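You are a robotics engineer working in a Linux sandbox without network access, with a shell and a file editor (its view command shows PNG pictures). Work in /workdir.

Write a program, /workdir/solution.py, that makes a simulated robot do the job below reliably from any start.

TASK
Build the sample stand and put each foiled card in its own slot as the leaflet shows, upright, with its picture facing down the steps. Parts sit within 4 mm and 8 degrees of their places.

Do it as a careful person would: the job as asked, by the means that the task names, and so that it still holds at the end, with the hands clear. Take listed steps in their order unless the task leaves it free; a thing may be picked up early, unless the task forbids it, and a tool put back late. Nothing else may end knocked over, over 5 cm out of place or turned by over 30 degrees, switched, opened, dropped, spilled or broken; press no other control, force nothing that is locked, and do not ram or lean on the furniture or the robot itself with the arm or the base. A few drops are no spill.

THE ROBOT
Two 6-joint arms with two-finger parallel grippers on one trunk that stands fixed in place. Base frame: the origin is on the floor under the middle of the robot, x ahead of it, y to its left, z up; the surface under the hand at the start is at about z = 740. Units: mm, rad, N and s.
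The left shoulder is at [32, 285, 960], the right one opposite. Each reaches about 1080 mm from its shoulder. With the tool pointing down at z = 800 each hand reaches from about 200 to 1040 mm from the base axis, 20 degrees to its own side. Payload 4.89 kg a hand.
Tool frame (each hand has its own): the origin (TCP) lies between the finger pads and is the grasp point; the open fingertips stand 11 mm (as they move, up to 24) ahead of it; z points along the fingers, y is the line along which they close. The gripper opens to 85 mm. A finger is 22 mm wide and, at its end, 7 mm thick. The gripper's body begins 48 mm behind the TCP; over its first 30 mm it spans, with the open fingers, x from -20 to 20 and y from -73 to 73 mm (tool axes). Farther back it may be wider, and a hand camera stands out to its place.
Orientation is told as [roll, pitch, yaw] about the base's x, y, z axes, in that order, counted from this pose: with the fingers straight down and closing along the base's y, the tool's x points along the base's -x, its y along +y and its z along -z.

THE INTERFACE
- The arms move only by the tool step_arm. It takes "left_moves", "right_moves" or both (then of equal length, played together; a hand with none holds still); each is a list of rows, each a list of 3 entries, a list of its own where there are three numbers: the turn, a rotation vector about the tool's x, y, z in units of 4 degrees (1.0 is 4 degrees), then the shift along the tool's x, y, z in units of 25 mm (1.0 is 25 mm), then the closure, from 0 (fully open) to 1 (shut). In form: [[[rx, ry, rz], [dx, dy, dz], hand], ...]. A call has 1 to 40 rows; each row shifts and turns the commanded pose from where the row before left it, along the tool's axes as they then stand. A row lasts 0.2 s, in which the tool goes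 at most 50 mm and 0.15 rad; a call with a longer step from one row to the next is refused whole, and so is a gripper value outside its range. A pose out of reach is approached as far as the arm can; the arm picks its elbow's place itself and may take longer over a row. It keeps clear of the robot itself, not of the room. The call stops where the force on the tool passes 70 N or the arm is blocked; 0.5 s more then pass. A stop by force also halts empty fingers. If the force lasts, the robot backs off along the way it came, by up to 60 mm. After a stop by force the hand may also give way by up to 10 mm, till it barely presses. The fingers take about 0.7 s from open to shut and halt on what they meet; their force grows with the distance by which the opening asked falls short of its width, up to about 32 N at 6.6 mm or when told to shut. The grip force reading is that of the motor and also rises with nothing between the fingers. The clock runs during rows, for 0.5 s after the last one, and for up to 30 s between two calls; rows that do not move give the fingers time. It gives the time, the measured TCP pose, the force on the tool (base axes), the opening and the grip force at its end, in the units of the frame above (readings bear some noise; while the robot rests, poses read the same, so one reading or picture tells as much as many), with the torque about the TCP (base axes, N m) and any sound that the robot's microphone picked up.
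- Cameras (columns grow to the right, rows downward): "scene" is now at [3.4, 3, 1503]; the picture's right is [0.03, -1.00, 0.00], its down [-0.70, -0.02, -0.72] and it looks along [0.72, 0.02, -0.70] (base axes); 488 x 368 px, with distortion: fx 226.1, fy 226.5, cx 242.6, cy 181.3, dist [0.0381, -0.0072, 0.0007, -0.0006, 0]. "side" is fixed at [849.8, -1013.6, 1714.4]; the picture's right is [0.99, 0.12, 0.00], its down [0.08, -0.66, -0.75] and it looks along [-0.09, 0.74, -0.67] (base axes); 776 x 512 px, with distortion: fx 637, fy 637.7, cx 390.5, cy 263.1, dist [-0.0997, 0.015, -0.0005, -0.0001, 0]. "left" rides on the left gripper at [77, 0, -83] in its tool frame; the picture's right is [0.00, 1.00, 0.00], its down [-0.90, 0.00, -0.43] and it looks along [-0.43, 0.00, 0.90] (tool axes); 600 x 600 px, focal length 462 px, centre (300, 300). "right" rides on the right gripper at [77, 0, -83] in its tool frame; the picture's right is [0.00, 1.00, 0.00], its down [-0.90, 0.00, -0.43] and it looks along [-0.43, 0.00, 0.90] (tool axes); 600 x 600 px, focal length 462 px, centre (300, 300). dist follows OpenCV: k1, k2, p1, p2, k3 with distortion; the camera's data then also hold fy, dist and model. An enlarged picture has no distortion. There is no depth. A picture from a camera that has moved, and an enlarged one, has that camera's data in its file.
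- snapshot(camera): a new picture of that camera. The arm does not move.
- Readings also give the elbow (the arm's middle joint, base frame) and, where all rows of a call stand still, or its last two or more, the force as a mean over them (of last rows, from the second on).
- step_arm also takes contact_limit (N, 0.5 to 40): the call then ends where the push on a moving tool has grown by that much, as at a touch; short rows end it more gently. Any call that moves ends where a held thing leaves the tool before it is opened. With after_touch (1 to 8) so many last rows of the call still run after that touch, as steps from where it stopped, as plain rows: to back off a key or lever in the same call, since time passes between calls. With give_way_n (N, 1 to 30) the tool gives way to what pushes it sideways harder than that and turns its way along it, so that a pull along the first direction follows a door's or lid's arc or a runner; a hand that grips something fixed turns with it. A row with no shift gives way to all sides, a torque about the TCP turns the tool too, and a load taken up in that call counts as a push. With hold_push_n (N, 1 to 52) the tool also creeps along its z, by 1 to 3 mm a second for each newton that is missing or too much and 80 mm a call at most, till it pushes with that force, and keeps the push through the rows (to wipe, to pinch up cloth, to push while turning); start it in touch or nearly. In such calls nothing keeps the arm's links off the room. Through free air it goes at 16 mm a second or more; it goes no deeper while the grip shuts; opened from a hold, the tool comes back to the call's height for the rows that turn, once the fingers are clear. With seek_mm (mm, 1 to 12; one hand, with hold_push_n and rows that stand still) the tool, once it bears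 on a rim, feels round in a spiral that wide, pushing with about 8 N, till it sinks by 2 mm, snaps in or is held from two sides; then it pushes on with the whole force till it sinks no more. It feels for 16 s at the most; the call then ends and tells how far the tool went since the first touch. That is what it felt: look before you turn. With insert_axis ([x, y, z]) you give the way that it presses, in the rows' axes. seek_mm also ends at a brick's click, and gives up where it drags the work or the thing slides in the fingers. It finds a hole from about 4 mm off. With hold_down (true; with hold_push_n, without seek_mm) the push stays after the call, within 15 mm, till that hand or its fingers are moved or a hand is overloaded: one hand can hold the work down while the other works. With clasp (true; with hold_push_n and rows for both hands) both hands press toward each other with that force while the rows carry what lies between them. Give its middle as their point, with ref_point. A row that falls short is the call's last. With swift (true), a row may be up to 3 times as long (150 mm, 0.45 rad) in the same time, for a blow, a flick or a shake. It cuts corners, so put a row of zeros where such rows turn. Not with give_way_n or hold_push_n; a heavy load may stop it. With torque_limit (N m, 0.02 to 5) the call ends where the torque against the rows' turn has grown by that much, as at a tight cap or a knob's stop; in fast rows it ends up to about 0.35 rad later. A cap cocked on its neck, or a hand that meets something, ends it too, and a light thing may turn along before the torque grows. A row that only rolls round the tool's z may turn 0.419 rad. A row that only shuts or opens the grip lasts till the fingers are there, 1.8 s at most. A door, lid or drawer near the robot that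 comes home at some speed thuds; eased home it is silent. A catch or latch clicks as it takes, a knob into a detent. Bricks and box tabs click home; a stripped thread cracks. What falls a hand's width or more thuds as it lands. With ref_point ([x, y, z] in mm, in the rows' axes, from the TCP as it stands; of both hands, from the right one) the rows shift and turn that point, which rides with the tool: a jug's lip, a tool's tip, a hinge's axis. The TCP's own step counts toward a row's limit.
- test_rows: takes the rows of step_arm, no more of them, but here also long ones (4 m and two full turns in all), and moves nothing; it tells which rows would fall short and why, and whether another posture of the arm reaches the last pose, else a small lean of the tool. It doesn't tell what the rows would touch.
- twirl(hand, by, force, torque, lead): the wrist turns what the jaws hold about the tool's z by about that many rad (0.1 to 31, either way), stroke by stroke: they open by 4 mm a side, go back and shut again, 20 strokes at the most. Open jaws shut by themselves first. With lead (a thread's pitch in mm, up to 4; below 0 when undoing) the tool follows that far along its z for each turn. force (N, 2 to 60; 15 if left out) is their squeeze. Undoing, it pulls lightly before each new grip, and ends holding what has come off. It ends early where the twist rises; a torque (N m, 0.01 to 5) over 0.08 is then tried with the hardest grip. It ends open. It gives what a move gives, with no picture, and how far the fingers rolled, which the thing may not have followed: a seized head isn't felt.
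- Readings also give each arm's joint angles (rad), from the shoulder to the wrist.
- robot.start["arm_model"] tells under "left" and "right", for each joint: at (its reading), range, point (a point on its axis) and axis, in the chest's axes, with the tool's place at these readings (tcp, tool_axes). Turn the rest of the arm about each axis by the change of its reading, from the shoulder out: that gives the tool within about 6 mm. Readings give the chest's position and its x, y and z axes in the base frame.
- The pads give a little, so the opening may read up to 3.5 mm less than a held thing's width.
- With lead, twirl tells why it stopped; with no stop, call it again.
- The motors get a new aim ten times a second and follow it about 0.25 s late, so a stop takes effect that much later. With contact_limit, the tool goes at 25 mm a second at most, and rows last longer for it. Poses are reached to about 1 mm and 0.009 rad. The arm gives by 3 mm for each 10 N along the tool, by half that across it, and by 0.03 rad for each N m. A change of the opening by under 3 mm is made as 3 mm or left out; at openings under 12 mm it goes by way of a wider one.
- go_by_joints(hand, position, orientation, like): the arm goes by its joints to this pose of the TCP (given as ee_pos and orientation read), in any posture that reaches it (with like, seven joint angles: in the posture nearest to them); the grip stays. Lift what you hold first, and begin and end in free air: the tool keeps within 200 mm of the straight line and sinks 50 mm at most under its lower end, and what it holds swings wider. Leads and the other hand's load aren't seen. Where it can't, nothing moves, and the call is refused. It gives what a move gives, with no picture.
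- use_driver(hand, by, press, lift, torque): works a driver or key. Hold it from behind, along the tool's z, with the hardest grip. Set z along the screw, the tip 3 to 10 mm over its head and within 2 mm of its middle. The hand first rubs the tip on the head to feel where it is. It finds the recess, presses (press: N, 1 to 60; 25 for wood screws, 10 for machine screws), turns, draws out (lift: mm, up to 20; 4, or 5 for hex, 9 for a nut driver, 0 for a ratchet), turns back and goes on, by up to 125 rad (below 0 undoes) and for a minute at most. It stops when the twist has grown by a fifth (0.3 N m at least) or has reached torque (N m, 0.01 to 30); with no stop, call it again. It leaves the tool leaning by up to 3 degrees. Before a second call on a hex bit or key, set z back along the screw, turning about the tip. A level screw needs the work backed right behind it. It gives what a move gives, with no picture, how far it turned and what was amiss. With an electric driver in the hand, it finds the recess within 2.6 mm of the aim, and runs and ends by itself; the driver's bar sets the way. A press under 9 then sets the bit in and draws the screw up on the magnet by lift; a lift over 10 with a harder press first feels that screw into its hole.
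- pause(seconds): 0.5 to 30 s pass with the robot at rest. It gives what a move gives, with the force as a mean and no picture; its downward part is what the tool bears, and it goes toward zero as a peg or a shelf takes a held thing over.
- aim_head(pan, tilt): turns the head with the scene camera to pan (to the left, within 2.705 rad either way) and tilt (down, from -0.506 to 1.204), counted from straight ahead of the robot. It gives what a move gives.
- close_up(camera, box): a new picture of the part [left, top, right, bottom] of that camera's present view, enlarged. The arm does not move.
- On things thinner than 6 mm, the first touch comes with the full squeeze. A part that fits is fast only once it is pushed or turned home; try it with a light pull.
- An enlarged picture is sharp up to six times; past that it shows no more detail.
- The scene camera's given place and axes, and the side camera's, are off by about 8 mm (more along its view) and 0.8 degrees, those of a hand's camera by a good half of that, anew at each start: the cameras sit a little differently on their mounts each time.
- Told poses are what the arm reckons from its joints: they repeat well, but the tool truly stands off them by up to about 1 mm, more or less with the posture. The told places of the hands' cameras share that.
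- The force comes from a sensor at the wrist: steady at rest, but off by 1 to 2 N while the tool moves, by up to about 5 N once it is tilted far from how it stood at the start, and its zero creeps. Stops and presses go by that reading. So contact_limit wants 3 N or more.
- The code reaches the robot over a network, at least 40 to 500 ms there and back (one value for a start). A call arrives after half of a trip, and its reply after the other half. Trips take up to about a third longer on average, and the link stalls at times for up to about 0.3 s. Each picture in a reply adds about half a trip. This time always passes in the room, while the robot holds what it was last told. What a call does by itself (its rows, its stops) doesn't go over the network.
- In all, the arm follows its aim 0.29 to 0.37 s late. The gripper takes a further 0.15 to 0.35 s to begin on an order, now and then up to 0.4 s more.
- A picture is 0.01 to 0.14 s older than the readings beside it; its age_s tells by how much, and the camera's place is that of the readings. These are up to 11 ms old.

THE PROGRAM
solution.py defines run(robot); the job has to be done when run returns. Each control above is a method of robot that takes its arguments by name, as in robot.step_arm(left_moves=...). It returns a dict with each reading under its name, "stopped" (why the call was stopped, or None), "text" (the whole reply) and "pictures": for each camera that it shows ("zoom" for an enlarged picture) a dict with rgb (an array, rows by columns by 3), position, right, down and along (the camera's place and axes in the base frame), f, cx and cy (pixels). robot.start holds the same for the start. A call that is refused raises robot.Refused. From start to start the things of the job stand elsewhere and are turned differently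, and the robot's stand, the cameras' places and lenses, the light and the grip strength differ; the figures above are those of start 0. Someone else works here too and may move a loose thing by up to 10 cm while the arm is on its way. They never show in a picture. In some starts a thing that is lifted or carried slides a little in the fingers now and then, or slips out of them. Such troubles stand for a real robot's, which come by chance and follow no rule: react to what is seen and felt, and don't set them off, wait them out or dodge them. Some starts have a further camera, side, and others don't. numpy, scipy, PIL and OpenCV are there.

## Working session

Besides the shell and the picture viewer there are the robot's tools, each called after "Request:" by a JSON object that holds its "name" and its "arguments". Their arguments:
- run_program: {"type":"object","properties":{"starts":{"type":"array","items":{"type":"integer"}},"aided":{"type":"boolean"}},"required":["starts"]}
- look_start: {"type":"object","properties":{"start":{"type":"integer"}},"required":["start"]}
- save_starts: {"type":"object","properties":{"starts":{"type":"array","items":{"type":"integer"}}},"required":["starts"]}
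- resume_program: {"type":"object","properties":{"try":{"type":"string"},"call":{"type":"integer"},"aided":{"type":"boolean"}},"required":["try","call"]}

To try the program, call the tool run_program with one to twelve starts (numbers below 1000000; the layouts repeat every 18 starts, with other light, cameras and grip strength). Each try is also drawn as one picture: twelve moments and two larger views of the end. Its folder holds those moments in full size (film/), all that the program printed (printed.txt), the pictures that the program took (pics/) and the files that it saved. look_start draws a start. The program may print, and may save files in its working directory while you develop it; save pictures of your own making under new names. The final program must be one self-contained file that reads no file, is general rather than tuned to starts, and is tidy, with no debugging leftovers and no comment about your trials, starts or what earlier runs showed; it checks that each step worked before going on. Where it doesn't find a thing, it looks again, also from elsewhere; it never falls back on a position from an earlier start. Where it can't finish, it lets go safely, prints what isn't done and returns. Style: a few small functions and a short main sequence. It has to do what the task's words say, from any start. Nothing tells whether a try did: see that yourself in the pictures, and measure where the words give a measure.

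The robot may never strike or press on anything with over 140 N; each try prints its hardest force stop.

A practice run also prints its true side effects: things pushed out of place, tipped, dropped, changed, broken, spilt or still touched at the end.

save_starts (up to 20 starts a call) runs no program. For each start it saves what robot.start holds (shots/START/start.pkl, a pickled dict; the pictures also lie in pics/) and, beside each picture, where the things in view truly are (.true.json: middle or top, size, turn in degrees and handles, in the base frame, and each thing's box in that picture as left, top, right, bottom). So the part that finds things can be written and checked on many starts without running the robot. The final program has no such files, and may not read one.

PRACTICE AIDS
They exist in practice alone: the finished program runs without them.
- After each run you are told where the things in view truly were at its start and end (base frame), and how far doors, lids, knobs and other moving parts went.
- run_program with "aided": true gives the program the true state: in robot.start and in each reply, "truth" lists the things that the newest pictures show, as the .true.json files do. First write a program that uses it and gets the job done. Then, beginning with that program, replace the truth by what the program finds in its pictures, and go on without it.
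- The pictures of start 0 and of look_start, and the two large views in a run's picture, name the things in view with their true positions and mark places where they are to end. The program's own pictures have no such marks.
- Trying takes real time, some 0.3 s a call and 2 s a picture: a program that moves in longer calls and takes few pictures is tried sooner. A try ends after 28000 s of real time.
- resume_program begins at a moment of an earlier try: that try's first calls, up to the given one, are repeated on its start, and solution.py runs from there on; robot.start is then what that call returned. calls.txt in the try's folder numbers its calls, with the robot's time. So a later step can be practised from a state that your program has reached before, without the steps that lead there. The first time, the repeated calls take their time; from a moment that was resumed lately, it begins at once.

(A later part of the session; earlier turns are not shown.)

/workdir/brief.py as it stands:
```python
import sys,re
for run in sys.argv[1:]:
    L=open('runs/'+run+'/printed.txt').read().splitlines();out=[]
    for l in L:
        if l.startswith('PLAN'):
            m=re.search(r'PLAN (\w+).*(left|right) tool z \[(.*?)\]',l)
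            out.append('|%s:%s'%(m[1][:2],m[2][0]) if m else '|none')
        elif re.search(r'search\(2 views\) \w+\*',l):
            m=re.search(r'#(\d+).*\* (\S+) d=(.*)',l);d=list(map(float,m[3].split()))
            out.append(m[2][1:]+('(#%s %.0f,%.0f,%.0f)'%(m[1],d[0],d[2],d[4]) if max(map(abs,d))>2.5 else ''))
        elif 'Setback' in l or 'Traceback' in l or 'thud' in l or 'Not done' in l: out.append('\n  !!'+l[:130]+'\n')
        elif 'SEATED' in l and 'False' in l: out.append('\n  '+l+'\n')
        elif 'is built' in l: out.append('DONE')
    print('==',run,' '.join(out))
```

View /workdir/pics/m.png

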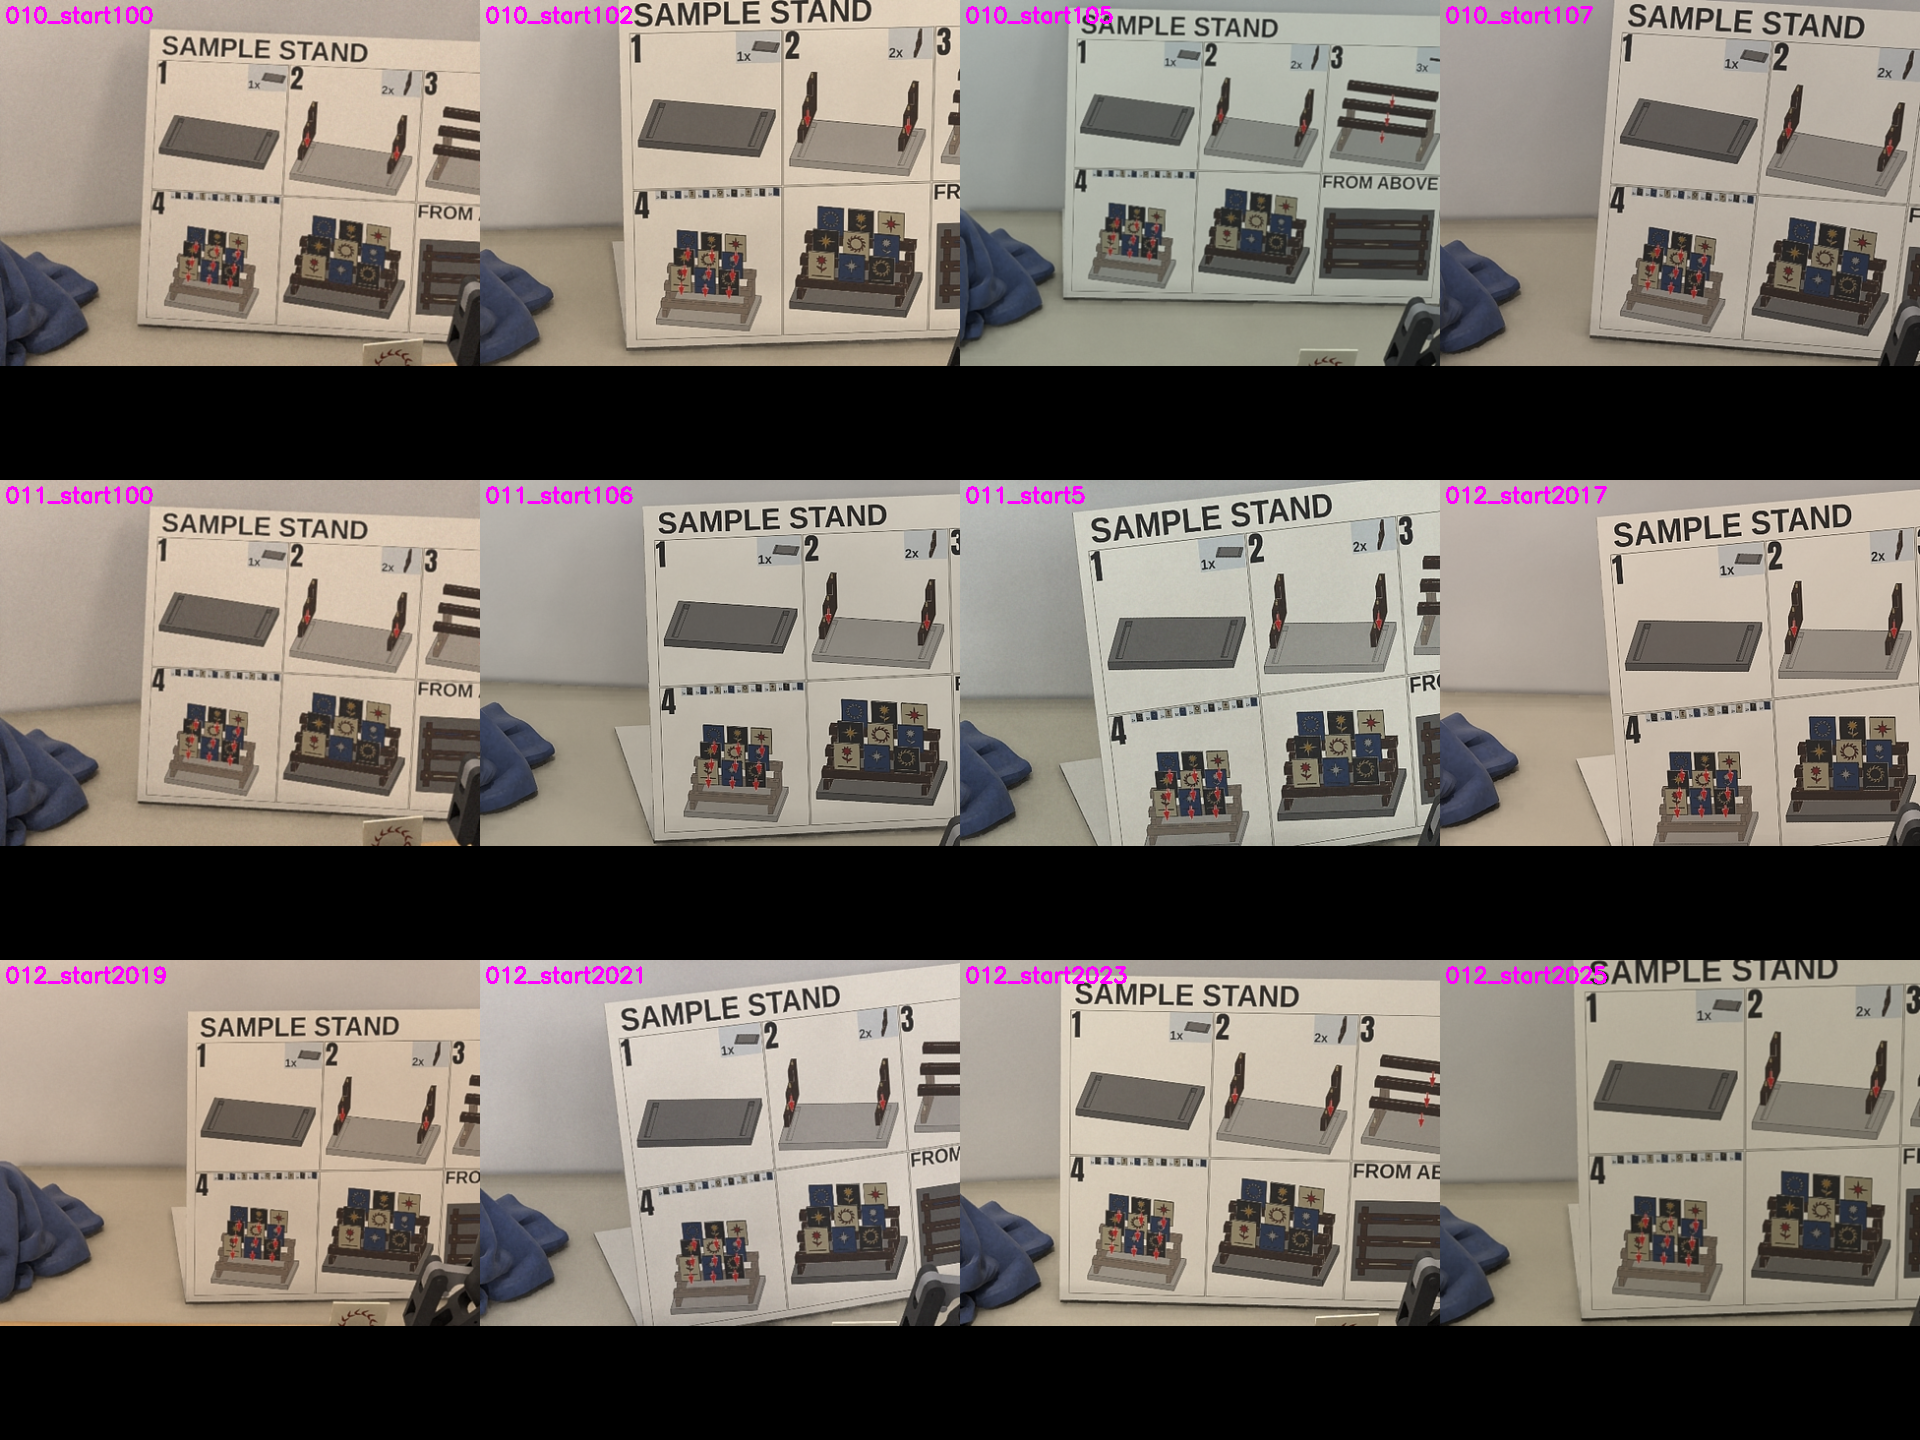

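Request:
{"name": "run_program", "arguments": {"starts": [4000,4001,4002,4003,4004,4005,4006,4007,4008,4009,4010,4011]}}

```text
start 4000: the program ran to its end; ended at 867 s after 393 calls; force stops 0; side effects: none; picture: runs/037_start4000/film.png
truly, at the start (base frame, mm): stepped cheek middle [720.0, 405.0, 798.0], turned -90.0 degrees; stepped cheek middle [886.0, 405.0, 798.0], turned -90.0 degrees; card rail middle [803.0, 340.0, 761.0], turned 0.0 degrees; flower sample middle [753.0, -233.0, 789.0], turned -90.0 degrees; star sample middle [853.0, -147.0, 789.0], turned -90.0 degrees; wreath sample middle [703.0, -147.0, 789.0], turned -90.0 degrees; card rail middle [803.0, 285.0, 761.0], turned 0.0 degrees; star sample middle [803.0, -233.0, 789.0], turned -90.0 degrees; wreath sample middle [903.0, -147.0, 789.0], turned -90.0 degrees; flower sample middle [703.0, -233.0, 789.0], turned -90.0 degrees; card rail middle [803.0, 230.0, 761.0], turned 0.0 degrees; wreath sample middle [803.0, -147.0, 789.0], turned -90.0 degrees; flower sample middle [753.0, -147.0, 789.0], turned -90.0 degrees; star sample middle [853.0, -233.0, 789.0], turned -90.0 degrees
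truly, at the end (base frame, mm): stepped cheek middle [814.0, 160.0, 806.0], turned -90.0 degrees; stepped cheek middle [813.0, -50.0, 806.0], turned -90.0 degrees; card rail middle [770.0, 55.0, 799.0], turned 90.0 degrees; flower sample middle [768.0, 119.0, 833.0], turned -90.0 degrees; star sample middle [770.0, 56.0, 833.0], turned -90.0 degrees; wreath sample middle [768.0, -9.0, 833.0], turned -90.0 degrees; card rail middle [813.0, 55.0, 825.0], turned 90.0 degrees; star sample middle [811.0, 118.0, 859.0], turned -90.0 degrees; wreath sample middle [813.0, 54.0, 859.0], turned -90.0 degrees; flower sample middle [813.0, -9.0, 859.0], turned -90.0 degrees; card rail middle [857.0, 55.0, 851.0], turned -90.0 degrees; wreath sample middle [859.0, 119.0, 885.0], turned -90.0 degrees; flower sample middle [859.0, 55.0, 885.0], turned -90.0 degrees; star sample middle [859.0, -9.0, 885.0], turned -90.0 degrees; folded blue t-shirt middle [824.0, 575.0, 771.0], turned -89.0 degrees; folded blue t-shirt middle [823.0, 566.0, 750.0], turned -91.0 degrees
60.16]
   SEATED cream wreath card of step 2 True 1.49 mm 1.00 deg [813.41  55.12 860.85]
   SEATED blue flower card of step 2 True 1.39 mm 1.76 deg [811.1   -8.09 860.2 ]
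   SEATED blue wreath card of step 3 True 1.27 mm 1.20 deg [857.72 119.64 886.33]
   SEATED black flower card of step 3 True 3.01 mm 0.25 deg [859.68  56.28 886.28]
   SEATED cream star card of step 3 True 0.81 mm 0.28 deg [857.22  -8.28 886.18]
The stand is built and all nine cards are in their slots.



                                                                                                                                                                                                                                                                                                                                                                                                                                                                                                                                                                                                                                                                                                                                                                                                                                                                                                                                                                                                                                                                                                                                                                                                                                                                                                                                                                                                                                                                                                                                                                                                                                                                                                                                                                                                                                                                                                                                                                                                                                                                                
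cpu 200.2 calls 394

start 4001: the program ran to its end; ended at 761 s after 404 calls; force stops 0; side effects: none; picture: runs/037_start4001/film.png
truly, at the start (base frame, mm): stepped cheek middle [720.0, 305.0, 798.0], turned -90.0 degrees; stepped cheek middle [886.0, 305.0, 798.0], turned -90.0 degrees; card rail middle [908.0, 264.0, 761.0], turned 174.0 degrees; flower sample middle [753.0, -333.0, 789.0], turned -90.0 degrees; star sample middle [853.0, -247.0, 789.0], turned -90.0 degrees; wreath sample middle [703.0, -247.0, 789.0], turned -90.0 degrees; card rail middle [803.0, 185.0, 761.0], turned 0.0 degrees; star sample middle [803.0, -333.0, 789.0], turned -90.0 degrees; wreath sample middle [903.0, -247.0, 789.0], turned -90.0 degrees; flower sample middle [703.0, -333.0, 789.0], turned -90.0 degrees; card rail middle [803.0, 130.0, 761.0], turned 0.0 degrees; wreath sample middle [803.0, -247.0, 789.0], turned -90.0 degrees; flower sample middle [753.0, -247.0, 789.0], turned -90.0 degrees; star sample middle [853.0, -333.0, 789.0], turned -90.0 degrees; stand plinth middle [813.0, -45.0, 761.0], turned -90.0 degrees; work board middle [803.0, -25.0, 752.0], turned -90.0 degrees
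truly, at the end (base frame, mm): stepped cheek middle [813.0, -150.0, 806.0], turned -90.0 degrees; stepped cheek middle [813.0, 60.0, 806.0], turned -90.0 degrees; card rail middle [857.0, -46.0, 851.0], turned 90.0 degrees; flower sample middle [766.0, 18.0, 833.0], turned -90.0 degrees; star sample middle [771.0, -45.0, 833.0], turned -90.0 degrees; wreath sample middle [769.0, -110.0, 833.0], turned -90.0 degrees; card rail middle [769.0, -46.0, 799.0], turned 90.0 degrees; star sample middle [814.0, 18.0, 859.0], turned -90.0 degrees; wreath sample middle [812.0, -45.0, 859.0], turned -90.0 degrees; flower sample middle [814.0, -109.0, 859.0], turned -90.0 degrees; card rail middle [814.0, -45.0, 825.0], turned -90.0 degrees; wreath sample middle [857.0, 18.0, 885.0], turned -90.0 degrees; flower sample middle [857.0, -45.0, 885.0], turned -90.0 degrees; star sample middle [855.0, -109.0, 885.0], turned -90.0 degrees; folded blue t-shirt middle [824.0, 475.0, 771.0], turned -89.0 degrees; folded blue t-shirt middle [823.0, 466.0, 750.0], turned -91.0 degrees

   SEATED cream wreath card of step 2 True 2.06 mm 1.01 deg [811.1  -45.26 859.58]
   SEATED blue flower card of step 2 True 1.02 mm 1.72 deg [ 812.28 -109.04  860.34]
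   SEATED blue wreath card of step 3 True 0.48 mm 0.44 deg [856.41  18.21 886.11]
   SEATED black flower card of step 3 True 1.11 mm 0.27 deg [855.72 -45.   886.44]
   SEATED cream star card of step 3 True 3.87 mm 0.97 deg [ 853.15 -109.25  886.4 ]
The stand is built and all nine cards are in their slots.



                                                                                                                                                                                                                                                                                                                                                                                                                                                                                                                                                                                                                                                                                                                                                                                                                                                                                                                                                                                                                                                                                                                                                                                                                                                                                                                                                                                                                                                                                                                                                                                                                                                                                                                                                                                                                                                                                                                                                                                                                                                                                
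cpu 290.0 calls 405

start 4002: the program ran to its end; ended at 726 s after 368 calls; force stops 0; side effects: none; picture: runs/037_start4002/film.png
truly, at the start (base frame, mm): stepped cheek middle [720.0, 255.0, 798.0], turned -90.0 degrees; stepped cheek middle [886.0, 255.0, 798.0], turned -90.0 degrees; card rail middle [803.0, 190.0, 761.0], turned 0.0 degrees; flower sample middle [753.0, -383.0, 789.0], turned -90.0 degrees; star sample middle [853.0, -297.0, 789.0], turned -90.0 degrees; wreath sample middle [703.0, -297.0, 789.0], turned -90.0 degrees; card rail middle [821.0, 139.0, 761.0], turned 177.0 degrees; star sample middle [803.0, -383.0, 789.0], turned -90.0 degrees; wreath sample middle [903.0, -297.0, 789.0], turned -90.0 degrees; flower sample middle [703.0, -383.0, 789.0], turned -90.0 degrees; card rail middle [803.0, 80.0, 761.0], turned 0.0 degrees; wreath sample middle [803.0, -297.0, 789.0], turned -90.0 degrees; flower sample middle [753.0, -297.0, 789.0], turned -90.0 degrees; star sample middle [853.0, -383.0, 789.0], turned -90.0 degrees
truly, at the end (base frame, mm): stepped cheek middle [812.0, -200.0, 806.0], turned -90.0 degrees; stepped cheek middle [813.0, 10.0, 806.0], turned -90.0 degrees; card rail middle [813.0, -95.0, 825.0], turned -90.0 degrees; flower sample middle [767.0, -32.0, 833.0], turned -90.0 degrees; star sample middle [769.0, -95.0, 833.0], turned -90.0 degrees; wreath sample middle [769.0, -160.0, 833.0], turned -91.0 degrees; card rail middle [857.0, -95.0, 851.0], turned -90.0 degrees; star sample middle [813.0, -31.0, 859.0], turned -90.0 degrees; wreath sample middle [813.0, -95.0, 859.0], turned -90.0 degrees; flower sample middle [813.0, -159.0, 859.0], turned -91.0 degrees; card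 rail middle [769.0, -96.0, 799.0], turned 90.0 degrees; wreath sample middle [857.0, -31.0, 885.0], turned -91.0 degrees; flower sample middle [859.0, -95.0, 885.0], turned -90.0 degrees; star sample middle [857.0, -159.0, 885.0], turned -90.0 degrees; folded blue t-shirt middle [824.0, 425.0, 771.0], turned -89.0 degrees; folded blue t-shirt middle [823.0, 416.0, 750.0], turned -91.0 degrees

   SEATED cream wreath card of step 2 True 1.38 mm 1.07 deg [813.39 -94.39 860.57]
   SEATED blue flower card of step 2 True 1.74 mm 1.64 deg [ 810.54 -158.2   860.17]
   SEATED blue wreath card of step 3 True 0.68 mm 0.87 deg [855.99 -31.09 885.39]
   SEATED black flower card of step 3 True 2.56 mm 0.78 deg [858.79 -95.05 886.31]
   SEATED cream star card of step 3 True 1.13 mm 0.62 deg [ 855.45 -159.04  886.77]
The stand is built and all nine cards are in their slots.



                                                                                                                                                                                                                                                                                                                                                                                                                                                                                                                                                                                                                                                                                                                                                                                                                                                                                                                                                                                                                                                                                                                                                                                                                                                                                                                                                                                                                                                                                                                                                                                    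                                                                                                                                                                                                                                                                                                                                                                                                                                                                                            
cpu 230.7 calls 369

start 4003: the program ran to its end; ended at 799 s after 372 calls; force stops 0; side effects: none; picture: runs/037_start4003/film.png
truly, at the start (base frame, mm): stepped cheek middle [720.0, 305.0, 798.0], turned -90.0 degrees; stepped cheek middle [886.0, 305.0, 798.0], turned -90.0 degrees; card rail middle [803.0, 240.0, 761.0], turned 0.0 degrees; flower sample middle [753.0, -333.0, 789.0], turned -90.0 degrees; star sample middle [853.0, -247.0, 789.0], turned -90.0 degrees; wreath sample middle [703.0, -247.0, 789.0], turned -90.0 degrees; card rail middle [728.0, 185.0, 761.0], turned -11.0 degrees; star sample middle [803.0, -333.0, 789.0], turned -90.0 degrees; wreath sample middle [903.0, -247.0, 789.0], turned -90.0 degrees; flower sample middle [703.0, -333.0, 789.0], turned -90.0 degrees; card rail middle [803.0, 130.0, 761.0], turned 0.0 degrees; wreath sample middle [803.0, -247.0, 789.0], turned -90.0 degrees; flower sample middle [753.0, -247.0, 789.0], turned -90.0 degrees; star sample middle [853.0, -333.0, 789.0], turned -90.0 degrees; folded blue t-shirt middle [824.0, 475.0, 771.0], turned -89.0 degrees; stand plinth middle [813.0, -45.0, 761.0], turned -90.0 degrees
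truly, at the end (base frame, mm): stepped cheek middle [813.0, -150.0, 806.0], turned -90.0 degrees; stepped cheek middle [813.0, 60.0, 806.0], turned -90.0 degrees; card rail middle [857.0, -45.0, 851.0], turned -90.0 degrees; flower sample middle [769.0, 19.0, 833.0], turned -90.0 degrees; star sample middle [769.0, -45.0, 833.0], turned -90.0 degrees; wreath sample middle [769.0, -109.0, 833.0], turned -90.0 degrees; card rail middle [769.0, -45.0, 799.0], turned 90.0 degrees; star sample middle [812.0, 19.0, 859.0], turned -90.0 degrees; wreath sample middle [810.0, -45.0, 859.0], turned -90.0 degrees; flower sample middle [813.0, -108.0, 859.0], turned -89.0 degrees; card rail middle [813.0, -45.0, 825.0], turned 90.0 degrees; wreath sample middle [859.0, 20.0, 885.0], turned -90.0 degrees; flower sample middle [857.0, -45.0, 885.0], turned -90.0 degrees; star sample middle [856.0, -109.0, 885.0], turned -90.0 degrees; folded blue t-shirt middle [824.0, 475.0, 771.0], turned -89.0 degrees; folded blue t-shirt middle [823.0, 466.0, 750.0], turned -91.0 degrees

   SEATED cream wreath card of step 2 True 1.52 mm 1.63 deg [810.87 -45.32 860.87]
   SEATED blue flower card of step 2 True 1.62 mm 1.44 deg [ 810.59 -108.16  860.22]
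   SEATED blue wreath card of step 3 True 1.48 mm 0.97 deg [857.48  19.73 885.89]
   SEATED black flower card of step 3 True 0.58 mm 0.97 deg [855.94 -44.55 886.17]
   SEATED cream star card of step 3 True 2.51 mm 1.70 deg [ 854.27 -108.46  886.23]
The stand is built and all nine cards are in their slots.



                                                                                                                                                                                                                                                                                                                                                                                                                                                                                                                                                                                                                                                                                                                                                                                                                                                                                                                                                                                                                                                                                                                                                                                                                                                                                                                                                                                                                                                                                                                                                                                                                                                                                                                                                                                                                                                                                                                                                                                                                                                                                
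cpu 166.2 calls 373

start 4004: the program ran to its end; ended at 835 s after 400 calls; force stops 0; side effects: none; picture: runs/037_start4004/film.png
truly, at the start (base frame, mm): stepped cheek middle [720.0, 305.0, 798.0], turned -90.0 degrees; stepped cheek middle [886.0, 305.0, 798.0], turned -90.0 degrees; card rail middle [811.0, 201.0, 761.0], turned 158.0 degrees; flower sample middle [753.0, -333.0, 789.0], turned -90.0 degrees; star sample middle [853.0, -247.0, 789.0], turned -90.0 degrees; wreath sample middle [703.0, -247.0, 789.0], turned -90.0 degrees; card rail middle [976.0, 140.0, 757.0], turned -84.0 degrees; star sample middle [803.0, -333.0, 789.0], turned -90.0 degrees; wreath sample middle [903.0, -247.0, 789.0], turned -90.0 degrees; flower sample middle [703.0, -333.0, 789.0], turned -90.0 degrees; card rail middle [667.0, -76.0, 761.0], turned -70.0 degrees; wreath sample middle [803.0, -247.0, 789.0], turned -90.0 degrees; flower sample middle [753.0, -247.0, 789.0], turned -90.0 degrees; star sample middle [853.0, -333.0, 789.0], turned -90.0 degrees
truly, at the end (base frame, mm): stepped cheek middle [813.0, -150.0, 806.0], turned -90.0 degrees; stepped cheek middle [813.0, 60.0, 806.0], turned -90.0 degrees; card rail middle [858.0, -45.0, 851.0], turned -90.0 degrees; flower sample middle [767.0, 19.0, 833.0], turned -90.0 degrees; star sample middle [769.0, -45.0, 833.0], turned -90.0 degrees; wreath sample middle [767.0, -109.0, 833.0], turned -90.0 degrees; card rail middle [769.0, -45.0, 799.0], turned 90.0 degrees; star sample middle [814.0, 19.0, 859.0], turned -90.0 degrees; wreath sample middle [814.0, -45.0, 859.0], turned -90.0 degrees; flower sample middle [813.0, -109.0, 859.0], turned -90.0 degrees; card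 rail middle [814.0, -45.0, 825.0], turned 90.0 degrees; wreath sample middle [856.0, 19.0, 885.0], turned -90.0 degrees; flower sample middle [857.0, -45.0, 885.0], turned -90.0 degrees; star sample middle [857.0, -109.0, 885.0], turned -90.0 degrees; folded blue t-shirt middle [824.0, 475.0, 771.0], turned -89.0 degrees; folded blue t-shirt middle [823.0, 466.0, 750.0], turned -91.0 degrees

   SEATED cream wreath card of step 2 True 1.13 mm 0.49 deg [811.69 -44.91 861.14]
   SEATED blue flower card of step 2 True 1.56 mm 1.92 deg [ 810.83 -108.59  860.83]
   SEATED blue wreath card of step 3 True 2.07 mm 0.75 deg [854.64  18.67 886.13]
   SEATED black flower card of step 3 True 0.56 mm 0.48 deg [856.15 -44.71 886.42]
   SEATED cream star card of step 3 True 0.82 mm 0.23 deg [ 855.85 -109.09  886.89]
The stand is built and all nine cards are in their slots.



                                                                                                                                                                                                                                                                                                                                                                                                                                                                                                                                                                                                                                                                                                                                                                                                                                                                                                                                                                                                                                                                                                                                                                                                                                                                                                                                                                                                                                                                                                                                                                                     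                                                                                                                                                                                                                                                                                                                                                                                                                                                                                           
cpu 217.2 calls 401

start 4005: the program ran to its end; ended at 777 s after 384 calls; force stops 0; side effects: none; picture: runs/037_start4005/film.png
truly, at the start (base frame, mm): stepped cheek middle [720.0, 305.0, 798.0], turned -90.0 degrees; stepped cheek middle [886.0, 305.0, 798.0], turned -90.0 degrees; card rail middle [803.0, 240.0, 761.0], turned 0.0 degrees; flower sample middle [753.0, -333.0, 789.0], turned -90.0 degrees; star sample middle [853.0, -247.0, 789.0], turned -90.0 degrees; wreath sample middle [703.0, -247.0, 789.0], turned -90.0 degrees; card rail middle [803.0, 185.0, 761.0], turned 0.0 degrees; star sample middle [803.0, -333.0, 789.0], turned -90.0 degrees; wreath sample middle [903.0, -247.0, 789.0], turned -90.0 degrees; flower sample middle [703.0, -333.0, 789.0], turned -90.0 degrees; card rail middle [803.0, 130.0, 761.0], turned 0.0 degrees; wreath sample middle [803.0, -247.0, 789.0], turned -90.0 degrees; flower sample middle [753.0, -247.0, 789.0], turned -90.0 degrees; star sample middle [853.0, -333.0, 789.0], turned -90.0 degrees; stand plinth middle [813.0, -45.0, 761.0], turned -90.0 degrees
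truly, at the end (base frame, mm): stepped cheek middle [813.0, -150.0, 806.0], turned -90.0 degrees; stepped cheek middle [813.0, 60.0, 806.0], turned -90.0 degrees; card rail middle [857.0, -44.0, 851.0], turned -90.0 degrees; flower sample middle [766.0, 18.0, 833.0], turned -90.0 degrees; star sample middle [771.0, -45.0, 833.0], turned -90.0 degrees; wreath sample middle [768.0, -109.0, 833.0], turned -91.0 degrees; card rail middle [813.0, -45.0, 825.0], turned -90.0 degrees; star sample middle [813.0, 18.0, 859.0], turned -90.0 degrees; wreath sample middle [813.0, -45.0, 859.0], turned -90.0 degrees; flower sample middle [813.0, -109.0, 859.0], turned -90.0 degrees; card rail middle [769.0, -45.0, 799.0], turned 90.0 degrees; wreath sample middle [859.0, 19.0, 885.0], turned -90.0 degrees; flower sample middle [857.0, -44.0, 885.0], turned -90.0 degrees; star sample middle [857.0, -108.0, 885.0], turned -90.0 degrees; folded blue t-shirt middle [824.0, 475.0, 771.0], turned -89.0 degrees; folded blue t-shirt middle [823.0, 466.0, 750.0], turned -91.0 degrees

   SEATED cream wreath card of step 2 True 0.92 mm 0.88 deg [812.92 -45.48 860.54]
   SEATED blue flower card of step 2 True 1.03 mm 1.57 deg [ 812.19 -108.94  859.99]
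   SEATED blue wreath card of step 3 True 1.17 mm 0.36 deg [857.15  19.1  886.46]
   SEATED black flower card of step 3 True 0.54 mm 0.38 deg [856.73 -44.01 885.6 ]
   SEATED cream star card of step 3 True 0.78 mm 0.47 deg [ 856.56 -108.24  886.42]
The stand is built and all nine cards are in their slots.



                                                                                                                                                                                                                                                                                                                                                                                                                                                                                                                                                                                                                                                                                                                                                                                                                                                                                                                                                                                                                                                                                                                                                                                                                                                                                                                                                                                                                                                                                                                                                                                                                                                                                                                                                                                                                                                                                                                                                                                                                                                                                
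cpu 185.5 calls 385

start 4006: the program ran to its end; ended at 764 s after 357 calls; force stops 0; side effects: none; picture: runs/037_start4006/film.png
truly, at the start (base frame, mm): stepped cheek middle [770.0, 255.0, 798.0], turned -90.0 degrees; stepped cheek middle [936.0, 255.0, 798.0], turned -90.0 degrees; card rail middle [853.0, 190.0, 761.0], turned 0.0 degrees; flower sample middle [803.0, -383.0, 789.0], turned -90.0 degrees; star sample middle [903.0, -297.0, 789.0], turned -90.0 degrees; wreath sample middle [753.0, -297.0, 789.0], turned -90.0 degrees; card rail middle [893.0, 117.0, 761.0], turned -167.0 degrees; star sample middle [853.0, -383.0, 789.0], turned -90.0 degrees; wreath sample middle [953.0, -297.0, 789.0], turned -90.0 degrees; flower sample middle [753.0, -383.0, 789.0], turned -90.0 degrees; card rail middle [698.0, -84.0, 761.0], turned 105.0 degrees; wreath sample middle [853.0, -297.0, 789.0], turned -90.0 degrees; flower sample middle [803.0, -297.0, 789.0], turned -90.0 degrees; star sample middle [903.0, -383.0, 789.0], turned -90.0 degrees
truly, at the end (base frame, mm): stepped cheek middle [863.0, -200.0, 806.0], turned -90.0 degrees; stepped cheek middle [863.0, 10.0, 806.0], turned -90.0 degrees; card rail middle [862.0, -95.0, 825.0], turned -90.0 degrees; flower sample middle [818.0, -31.0, 833.0], turned -90.0 degrees; star sample middle [818.0, -95.0, 833.0], turned -90.0 degrees; wreath sample middle [819.0, -159.0, 833.0], turned -90.0 degrees; card rail middle [907.0, -96.0, 851.0], turned -90.0 degrees; star sample middle [862.0, -31.0, 859.0], turned -90.0 degrees; wreath sample middle [862.0, -95.0, 859.0], turned -90.0 degrees; flower sample middle [862.0, -158.0, 859.0], turned -90.0 degrees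; card rail middle [819.0, -95.0, 799.0], turned 90.0 degrees; wreath sample middle [908.0, -32.0, 885.0], turned -90.0 degrees; flower sample middle [907.0, -96.0, 885.0], turned -90.0 degrees; star sample middle [907.0, -159.0, 885.0], turned -90.0 degrees; folded blue t-shirt middle [874.0, 425.0, 771.0], turned -89.0 degrees; folded blue t-shirt middle [873.0, 416.0, 750.0], turned -91.0 degrees

   SEATED cream wreath card of step 2 True 1.10 mm 1.55 deg [861.94 -94.76 861.06]
   SEATED blue flower card of step 2 True 1.88 mm 0.47 deg [ 860.3  -158.13  860.93]
   SEATED blue wreath card of step 3 True 2.13 mm 0.28 deg [908.36 -32.35 886.15]
   SEATED black flower card of step 3 True 0.80 mm 0.52 deg [905.97 -95.69 886.27]
   SEATED cream star card of step 3 True 1.21 mm 0.77 deg [ 906.25 -159.57  886.8 ]
The stand is built and all nine cards are in their slots.



                                                                                                                                                                                                                                                                                                                                                                                                                                                                                                                                                                                                                                                                                                                                                                                                                                                                                                                                                                                                                                                                                                                                                                                                                                                                                                                                                                                                                                                                                                                                                                              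                                                                                                                                                                                                                                                                                                                                                                                                                                                                                                  
cpu 128.0 calls 358

start 4007: the program ran to its end; ended at 1894 s after 679 calls; force stops 0; side effects: none; picture: runs/037_start4007/film.png
truly, at the start (base frame, mm): stepped cheek middle [720.0, 355.0, 798.0], turned -90.0 degrees; stepped cheek middle [886.0, 355.0, 798.0], turned -90.0 degrees; card rail middle [803.0, 290.0, 761.0], turned 0.0 degrees; flower sample middle [753.0, -283.0, 789.0], turned -90.0 degrees; star sample middle [853.0, -197.0, 789.0], turned -90.0 degrees; wreath sample middle [703.0, -197.0, 789.0], turned -90.0 degrees; card rail middle [749.0, 196.0, 761.0], turned 17.0 degrees; star sample middle [803.0, -283.0, 789.0], turned -90.0 degrees; wreath sample middle [903.0, -197.0, 789.0], turned -90.0 degrees; flower sample middle [703.0, -283.0, 789.0], turned -90.0 degrees; card rail middle [953.0, -37.0, 761.0], turned -94.0 degrees; wreath sample middle [803.0, -197.0, 789.0], turned -90.0 degrees; flower sample middle [753.0, -197.0, 789.0], turned -90.0 degrees; star sample middle [853.0, -283.0, 789.0], turned -90.0 degrees; work board middle [803.0, 25.0, 752.0], turned -90.0 degrees; stand plinth middle [813.0, 5.0, 761.0], turned -90.0 degrees
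truly, at the end (base frame, mm): stepped cheek middle [813.0, -100.0, 806.0], turned -90.0 degrees; stepped cheek middle [813.0, 110.0, 806.0], turned -90.0 degrees; card rail middle [813.0, 4.0, 825.0], turned 90.0 degrees; flower sample middle [768.0, 70.0, 833.0], turned -89.0 degrees; star sample middle [769.0, 5.0, 833.0], turned -90.0 degrees; wreath sample middle [660.0, -198.0, 759.0], turned -90.0 degrees; card rail middle [769.0, 5.0, 799.0], turned 90.0 degrees; star sample middle [812.0, 67.0, 859.0], turned -90.0 degrees; wreath sample middle [813.0, 4.0, 859.0], turned -90.0 degrees; flower sample middle [813.0, -60.0, 859.0], turned -90.0 degrees; card rail middle [857.0, 5.0, 851.0], turned -90.0 degrees; wreath sample middle [857.0, 68.0, 885.0], turned -90.0 degrees; flower sample middle [857.0, 5.0, 885.0], turned -90.0 degrees; star sample middle [859.0, -59.0, 885.0], turned -90.0 degrees; folded blue t-shirt middle [824.0, 525.0, 771.0], turned -89.0 degrees; folded blue t-shirt middle [823.0, 516.0, 750.0], turned -91.0 degrees
rd of step 3 True 1.08 mm 2.23 deg [856.     6.24 886.  ]
   SEATED cream star card of step 3 True 3.91 mm 2.79 deg [861.19 -58.2  884.43]
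   #679 fit(10 views) card 0.86 d=0.15 -0.39 -0.17 -0.28 -0.04 -0.61
   #679 fit(10 views) 
AGAIN card ('black', 'wreath') [ 660.26 -197.62  758.83] normal [ 0.33  0.01 -0.94] up [-0.94 -0.   -0.33]
AGAIN lacking [] built 13
Setback: the black wreath card of step 1 is not in sight or out of reach.
Not done: black wreath card of step 1



                                                                                                                                                                                                                                                                                                                                                                                                                                                                                                                                                                                                                                                                                                                                                                                                                                                                                                                                                                                                                                                                                                                                                                                                                                                                                                                                                                                                                                                                                                                                                                                                                                                                                                                                                                                                                                                                                                                                                                                                                                                                                
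cpu 520.6 calls 680

start 4008: the program ran to its end; ended at 655 s after 351 calls; force stops 0; side effects: none; picture: runs/037_start4008/film.png
truly, at the start (base frame, mm): stepped cheek middle [770.0, 255.0, 798.0], turned -90.0 degrees; stepped cheek middle [936.0, 255.0, 798.0], turned -90.0 degrees; card rail middle [768.0, 199.0, 761.0], turned 168.0 degrees; flower sample middle [803.0, -383.0, 789.0], turned -90.0 degrees; star sample middle [903.0, -297.0, 789.0], turned -90.0 degrees; wreath sample middle [753.0, -297.0, 789.0], turned -90.0 degrees; card rail middle [853.0, 135.0, 761.0], turned 0.0 degrees; star sample middle [853.0, -383.0, 789.0], turned -90.0 degrees; wreath sample middle [953.0, -297.0, 789.0], turned -90.0 degrees; flower sample middle [753.0, -383.0, 789.0], turned -90.0 degrees; card rail middle [853.0, 80.0, 761.0], turned 0.0 degrees; wreath sample middle [853.0, -297.0, 789.0], turned -90.0 degrees; flower sample middle [803.0, -297.0, 789.0], turned -90.0 degrees; star sample middle [903.0, -383.0, 789.0], turned -90.0 degrees
truly, at the end (base frame, mm): stepped cheek middle [863.0, -200.0, 806.0], turned -90.0 degrees; stepped cheek middle [863.0, 10.0, 806.0], turned -90.0 degrees; card rail middle [819.0, -96.0, 799.0], turned 90.0 degrees; flower sample middle [819.0, -32.0, 833.0], turned -90.0 degrees; star sample middle [818.0, -96.0, 833.0], turned -90.0 degrees; wreath sample middle [816.0, -159.0, 833.0], turned -90.0 degrees; card rail middle [906.0, -95.0, 851.0], turned 90.0 degrees; star sample middle [863.0, -30.0, 859.0], turned -90.0 degrees; wreath sample middle [861.0, -94.0, 859.0], turned -90.0 degrees; flower sample middle [864.0, -158.0, 859.0], turned -90.0 degrees; card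 rail middle [863.0, -94.0, 825.0], turned 90.0 degrees; wreath sample middle [906.0, -32.0, 885.0], turned -90.0 degrees; flower sample middle [906.0, -95.0, 885.0], turned -90.0 degrees; star sample middle [906.0, -160.0, 885.0], turned -90.0 degrees; folded blue t-shirt middle [874.0, 425.0, 771.0], turned -89.0 degrees; folded blue t-shirt middle [873.0, 416.0, 750.0], turned -91.0 degrees

   SEATED cream wreath card of step 2 True 1.65 mm 1.90 deg [860.97 -93.88 860.04]
   SEATED blue flower card of step 2 True 0.77 mm 0.79 deg [ 862.84 -157.61  860.88]
   SEATED blue wreath card of step 3 True 0.51 mm 0.22 deg [906.59 -31.62 886.52]
   SEATED black flower card of step 3 True 0.17 mm 0.27 deg [906.4  -95.12 886.27]
   SEATED cream star card of step 3 True 1.12 mm 0.44 deg [ 905.83 -159.36  887.24]
The stand is built and all nine cards are in their slots.



                                                                                                                                                                                                                                                                                                                                                                                                                                                                                                                                                                                                                                                                                                                                                                                                                                                                                                                                                                                                                                                                                                                                                                                                                                                                                                                                                                                                                                                                                                                                                                                    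                                                                                                                                                                                                                                                                                                                                                                                                                                                                                            
cpu 140.3 calls 352

start 4009: the program ran to its end; ended at 809 s after 404 calls; force stops 0; side effects: none; picture: runs/037_start4009/film.png
truly, at the start (base frame, mm): stepped cheek middle [770.0, 305.0, 798.0], turned -90.0 degrees; stepped cheek middle [936.0, 305.0, 798.0], turned -90.0 degrees; card rail middle [805.0, 257.0, 761.0], turned 173.0 degrees; flower sample middle [803.0, -333.0, 789.0], turned -90.0 degrees; star sample middle [903.0, -247.0, 789.0], turned -90.0 degrees; wreath sample middle [753.0, -247.0, 789.0], turned -90.0 degrees; card rail middle [863.0, 176.0, 761.0], turned 179.0 degrees; star sample middle [853.0, -333.0, 789.0], turned -90.0 degrees; wreath sample middle [953.0, -247.0, 789.0], turned -90.0 degrees; flower sample middle [753.0, -333.0, 789.0], turned -90.0 degrees; card rail middle [853.0, 130.0, 761.0], turned 0.0 degrees; wreath sample middle [853.0, -247.0, 789.0], turned -90.0 degrees; flower sample middle [803.0, -247.0, 789.0], turned -90.0 degrees; star sample middle [903.0, -333.0, 789.0], turned -90.0 degrees; work board middle [853.0, -25.0, 752.0], turned -90.0 degrees; stand plinth middle [863.0, -45.0, 761.0], turned -90.0 degrees
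truly, at the end (base frame, mm): stepped cheek middle [863.0, -150.0, 806.0], turned -90.0 degrees; stepped cheek middle [863.0, 60.0, 806.0], turned -90.0 degrees; card rail middle [818.0, -45.0, 799.0], turned 90.0 degrees; flower sample middle [820.0, 19.0, 833.0], turned -90.0 degrees; star sample middle [819.0, -45.0, 833.0], turned -90.0 degrees; wreath sample middle [816.0, -108.0, 833.0], turned -90.0 degrees; card rail middle [906.0, -45.0, 851.0], turned -90.0 degrees; star sample middle [863.0, 18.0, 859.0], turned -90.0 degrees; wreath sample middle [863.0, -46.0, 859.0], turned -90.0 degrees; flower sample middle [863.0, -109.0, 859.0], turned -90.0 degrees; card rail middle [863.0, -46.0, 825.0], turned 90.0 degrees; wreath sample middle [906.0, 18.0, 885.0], turned -90.0 degrees; flower sample middle [906.0, -46.0, 885.0], turned -90.0 degrees; star sample middle [908.0, -109.0, 885.0], turned -90.0 degrees; folded blue t-shirt middle [874.0, 475.0, 771.0], turned -89.0 degrees; folded blue t-shirt middle [873.0, 466.0, 750.0], turned -91.0 degrees

   SEATED cream wreath card of step 2 True 0.42 mm 0.70 deg [862.32 -45.97 859.99]
   SEATED blue flower card of step 2 True 1.38 mm 1.72 deg [ 861.2  -109.51  860.14]
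   SEATED blue wreath card of step 3 True 1.10 mm 0.73 deg [904.58  18.16 885.19]
   SEATED black flower card of step 3 True 0.84 mm 0.42 deg [904.95 -45.87 885.69]
   SEATED cream star card of step 3 True 1.16 mm 1.11 deg [ 906.49 -109.51  886.23]
The stand is built and all nine cards are in their slots.



                                                                                                                                                                                                                                                                                                                                                                                                                                                                                                                                                                                                                                                                                                                                                                                                                                                                                                                                                                                                                                                                                                                                                                                                                                                                                                                                                                                                                                                                                                                                                                                                                                                                                                                                                                                                                                                                                                                                                                                                                                                                                
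cpu 164.8 calls 405

start 4010: the program ran to its end; ended at 902 s after 388 calls; force stops 0; side effects: none; picture: runs/037_start4010/film.png
truly, at the start (base frame, mm): stepped cheek middle [770.0, 305.0, 798.0], turned -90.0 degrees; stepped cheek middle [936.0, 305.0, 798.0], turned -90.0 degrees; card rail middle [853.0, 240.0, 761.0], turned 0.0 degrees; flower sample middle [803.0, -333.0, 789.0], turned -90.0 degrees; star sample middle [903.0, -247.0, 789.0], turned -90.0 degrees; wreath sample middle [753.0, -247.0, 789.0], turned -90.0 degrees; card rail middle [1007.0, -91.0, 761.0], turned 106.0 degrees; star sample middle [853.0, -333.0, 789.0], turned -90.0 degrees; wreath sample middle [953.0, -247.0, 789.0], turned -90.0 degrees; flower sample middle [753.0, -333.0, 789.0], turned -90.0 degrees; card rail middle [748.0, 81.0, 761.0], turned 93.0 degrees; wreath sample middle [853.0, -247.0, 789.0], turned -90.0 degrees; flower sample middle [803.0, -247.0, 789.0], turned -90.0 degrees; star sample middle [903.0, -333.0, 789.0], turned -90.0 degrees; stand plinth middle [863.0, -45.0, 761.0], turned -90.0 degrees; work board middle [853.0, -25.0, 752.0], turned -90.0 degrees
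truly, at the end (base frame, mm): stepped cheek middle [863.0, -150.0, 806.0], turned -90.0 degrees; stepped cheek middle [863.0, 60.0, 806.0], turned -90.0 degrees; card rail middle [863.0, -44.0, 825.0], turned -90.0 degrees; flower sample middle [818.0, 19.0, 833.0], turned -90.0 degrees; star sample middle [820.0, -45.0, 833.0], turned -90.0 degrees; wreath sample middle [819.0, -108.0, 833.0], turned -91.0 degrees; card rail middle [908.0, -45.0, 851.0], turned 90.0 degrees; star sample middle [863.0, 19.0, 859.0], turned -90.0 degrees; wreath sample middle [865.0, -44.0, 859.0], turned -90.0 degrees; flower sample middle [861.0, -108.0, 859.0], turned -90.0 degrees; card rail middle [820.0, -45.0, 799.0], turned -90.0 degrees; wreath sample middle [907.0, 19.0, 885.0], turned -90.0 degrees; flower sample middle [907.0, -45.0, 885.0], turned -90.0 degrees; star sample middle [908.0, -108.0, 885.0], turned -90.0 degrees; folded blue t-shirt middle [874.0, 475.0, 771.0], turned -89.0 degrees; folded blue t-shirt middle [873.0, 467.0, 750.0], turned -91.0 degrees

   SEATED cream wreath card of step 2 True 3.94 mm 2.05 deg [867.16 -44.15 860.88]
   SEATED blue flower card of step 2 True 0.56 mm 0.49 deg [ 862.73 -108.16  860.42]
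   SEATED blue wreath card of step 3 True 0.34 mm 0.24 deg [908.19  19.47 886.17]
   SEATED black flower card of step 3 True 0.68 mm 0.25 deg [908.09 -44.99 886.26]
   SEATED cream star card of step 3 True 0.69 mm 0.19 deg [ 908.66 -108.07  886.63]
The stand is built and all nine cards are in their slots.



                                                                                                                                                                                                                                                                                                                                                                                                                                                                                                                                                                                                                                                                                                                                                                                                                                                                                                                                                                                                                                                                                                                                                                                                                                                                                                                                                                                                                                                                                                                                                                                                                                                                                                                                                                                                                                                                                                                                                                                                                                                                                
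cpu 171.5 calls 389

start 4011: the program ran to its end; ended at 823 s after 389 calls; force stops 0; side effects: none; picture: runs/037_start4011/film.png
truly, at the start (base frame, mm): stepped cheek middle [720.0, 255.0, 798.0], turned -90.0 degrees; stepped cheek middle [886.0, 255.0, 798.0], turned -90.0 degrees; card rail middle [803.0, 190.0, 761.0], turned 0.0 degrees; flower sample middle [753.0, -383.0, 789.0], turned -90.0 degrees; star sample middle [853.0, -297.0, 789.0], turned -90.0 degrees; wreath sample middle [703.0, -297.0, 789.0], turned -90.0 degrees; card rail middle [803.0, 135.0, 761.0], turned 0.0 degrees; star sample middle [803.0, -383.0, 789.0], turned -90.0 degrees; wreath sample middle [903.0, -297.0, 789.0], turned -90.0 degrees; flower sample middle [703.0, -383.0, 789.0], turned -90.0 degrees; card rail middle [803.0, 80.0, 761.0], turned 0.0 degrees; wreath sample middle [803.0, -297.0, 789.0], turned -90.0 degrees; flower sample middle [753.0, -297.0, 789.0], turned -90.0 degrees; star sample middle [853.0, -383.0, 789.0], turned -90.0 degrees; folded blue t-shirt middle [824.0, 425.0, 771.0], turned -89.0 degrees; folded blue t-shirt middle [823.0, 417.0, 750.0], turned -91.0 degrees
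truly, at the end (base frame, mm): stepped cheek middle [813.0, -200.0, 806.0], turned -90.0 degrees; stepped cheek middle [813.0, 10.0, 806.0], turned -90.0 degrees; card rail middle [858.0, -96.0, 851.0], turned 90.0 degrees; flower sample middle [769.0, -32.0, 833.0], turned -91.0 degrees; star sample middle [769.0, -95.0, 833.0], turned -90.0 degrees; wreath sample middle [766.0, -160.0, 833.0], turned -90.0 degrees; card rail middle [813.0, -95.0, 825.0], turned 90.0 degrees; star sample middle [813.0, -31.0, 859.0], turned -90.0 degrees; wreath sample middle [813.0, -95.0, 859.0], turned -90.0 degrees; flower sample middle [814.0, -159.0, 859.0], turned -90.0 degrees; card rail middle [769.0, -96.0, 799.0], turned 90.0 degrees; wreath sample middle [858.0, -32.0, 885.0], turned -90.0 degrees; flower sample middle [858.0, -96.0, 885.0], turned -90.0 degrees; star sample middle [858.0, -159.0, 885.0], turned -90.0 degrees; folded blue t-shirt middle [824.0, 425.0, 771.0], turned -89.0 degrees; folded blue t-shirt middle [823.0, 417.0, 750.0], turned -91.0 degrees

   SEATED cream wreath card of step 2 True 1.57 mm 1.84 deg [812.01 -94.92 861.53]
   SEATED blue flower card of step 2 True 1.13 mm 0.44 deg [ 811.69 -158.93  861.09]
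   SEATED blue wreath card of step 3 True 1.20 mm 0.67 deg [856.42 -31.94 885.76]
   SEATED black flower card of step 3 True 0.34 mm 0.42 deg [857.04 -95.62 886.47]
   SEATED cream star card of step 3 True 1.26 mm 0.47 deg [ 855.9  -159.31  886.08]
The stand is built and all nine cards are in their slots.



                                                                                                                                                                                                                                                                                                                                                                                                                                                                                                                                                                                                                                                                                                                                                                                                                                                                                                                                                                                                                                                                                                                                                                                                                                                                                                                                                                                                                                                                                                                                                                                                                                                                                                                                                                                                                                                                                                                                                                                                                                                                                
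cpu 177.5 calls 390
```

```bash
cd /workdir && python3 brief.py $(ls runs | grep ^037_) | cut -c1-330
```

```text
== 037_start4000 |ch:l .52 |ch:l .70 |ch:l .76 |ra:l .84 |ra:l .85 |ra:l .84 |ca:r .77 |ca:r .83(#183 -1,-18,0) |ca:l .80 |ca:r .81 
  !!Setback: the black star card of step 2 does not sit right.
 |ca:r .68 |ca:r .88 |ca:r .78 |ca:l .83 .85(#353 -0,-7,-0) |ca:r .66 DONE
== 037_start4001 
  !!Setback: the plinth was not recognised.
 |ch:l .67 |ch:l .71 |ra:l .75 |ra:r 
  !!Setback: the right hand was stopped: stopped in row 4 (right hand): the held thing left the tool; the commanded pose is now the me
 |ra:l .71 |ra:l .82 |ca:r .79 |ca:r .84 |ca:r .87 |ca:r .81 |ca:r .78 .78(#299 1,-5,0) |ca:r .83 |ca:r .84 |ca:r .79 |ca:r .74(#387 1,-35,0) DONE
== 037_start4002 |ch:r .64 |ch:l .69 |ra:r .89 |ra:l .95 |ra:r .74 |ca:r .74 |ca:r .81 |ca:r .85 .84(#207 0,-4,-0) |ca:r .77(#229 -0,-27,0) |ca:r .75 .76 |ca:r .86 |ca:r .81(#307 0,-35,0) |ca:r .90 |ca:r .82(#351 0,-22,0) DONE
== 037_start4003 |ch:l .80 |ch:l .83 |ra:l .89 |ra:r .91 |ra:l 
  !!Setback: the rail is not where it was.
 |ra:l .91 |ca:r .72 |ca:r .91 |ca:r .78 |ca:r .75 |ca:r .74 |ca:r .79 |ca:r .75 |ca:r .85 |ca:r .73 DONE
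== 037_start4004 |ch:l .74 |ch:l .74 |ra:l .50(#81 5,2,9) .88(#81 2,3,8) |ra:l .85 |ra:r .92 |ra:l 
  !!Setback: the rail is not where it was.
 |ra:r .94 .90 |ca:r .76 |ca:r .85 |ca:r .85 |ca:r .83 |ca:r .74 |ca:r .86 |ca:r .84 |ca:r .87 |ca:r .72 DONE
== 037_start4005 |ch:l .77 |ch:l .62 |ra:l 
  !!Setback: the rail is not where it was.
 |ra:r .79 |ra:l .85 |ra:l .91 |ca:r .75 |ca:r .83 |ca:r .82 .82 |ca:r .84 |ca:r .72 |ca:r .84 |ca:r .73 |ca:r .84 |ca:r .69 DONE
== 037_start4006 |ch:r .77 |ch:l .64 |ra:r .80 |ra:l .70 |ra:r .88 |ca:r .78 |ca:r .80 |ca:r .82 |ca:r .74 .81 |ca:r .69 |ca:r .85 |ca:r .79 |ca:r .79 |ca:r .73 DONE
== 037_start4007 |ch:l .81 |ch:l .80 |ra:l .89 |ra:l .92 |ra:r .56 .71(#124 -1,-2,0) |ca:r .75 |ca:r .81 |ca:r 
  !!Setback: the right hand was stopped: stopped in row 5 (right hand): the held thing left the tool; the commanded pose is now the me
 |ca:r .86 |ca:r .69 |ca:r 
  !!   #261 heard: thud
 
  !!Setback: the right hand was stopped: stopped in row 9 (right hand): the held thing left the tool; the commanded pose is now the me
 |ca:r .75 |ca:r .78 |ca:r .85 |ca:r .69 
  !!Setback: the black wreath card of step 1 is not in sight or out of reach.
 
  !!Setback: the black wreath card of step 1 is not in sight or out of reach.
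 
  !!Setback: the black wreath card of step 1 is not in sight or out of reach.
 
  !!Setback: the black wreath card of step 1 is not in sight or out of reach.
 
  !!Not done: black wreath card of step 1

== 037_start4008 |ch:r .75 |ch:l .69 |ra:l .78 |ra:r .83 |ra:r .71 |ca:r .61 |ca:r .84 |ca:r .81 |ca:r .89 |ca:r .69 .68 |ca:r .81 |ca:r .80 |ca:r .83 |ca:r .59 DONE
== 037_start4009 |ch:l 
  !!Setback: the cheek has left the fingers.
 |ch:l .44 |ch:l .42 |ch:l .73 |ra:l .79 |ra:r .70 |ra:r .68 .75 |ca:r .68 |ca:r .86 |ca:r .88(#255 0,-34,0) |ca:r .89 |ca:r .75 |ca:r .83 |ca:r .81(#343 -1,-5,1) |ca:r .81 |ca:r .58 DONE
== 037_start4010 |ch:l .44 |ch:l .75 |ra:r .83 |ra:l .89 |ra:r .58(#127 0,-8,-3) .72(#127 -1,-6,-4) |ra:r 
  !!Setback: the rail is not where it was.
 |ra:r .68 |ca:r .74 |ca:r .81 |ca:r .81 |ca:r .75 |ca:r .71 |ca:r .86 |ca:r .88 |ca:r .84 |ca:r .64 DONE
== 037_start4011 |ch:r .54(#34 -0,-44,-0) |ch:l .79 |ra:l 
  !!Setback: the rail is not seen in the fingers.
 .50(#87 -9,-2,1) .59(#87 -7,-1,-1) |ra:r .87 |ra:r .90 |ra:r .72 |ca:r .80(#196 0,-3,-0) |ca:r .84 |ca:r .83 |ca:r .80 |ca:r .78(#284 3,1,1) |ca:r .82 |ca:r .78 |ca:r .76 |ca:r .69(#372 -0,-12,-0) DONE
```

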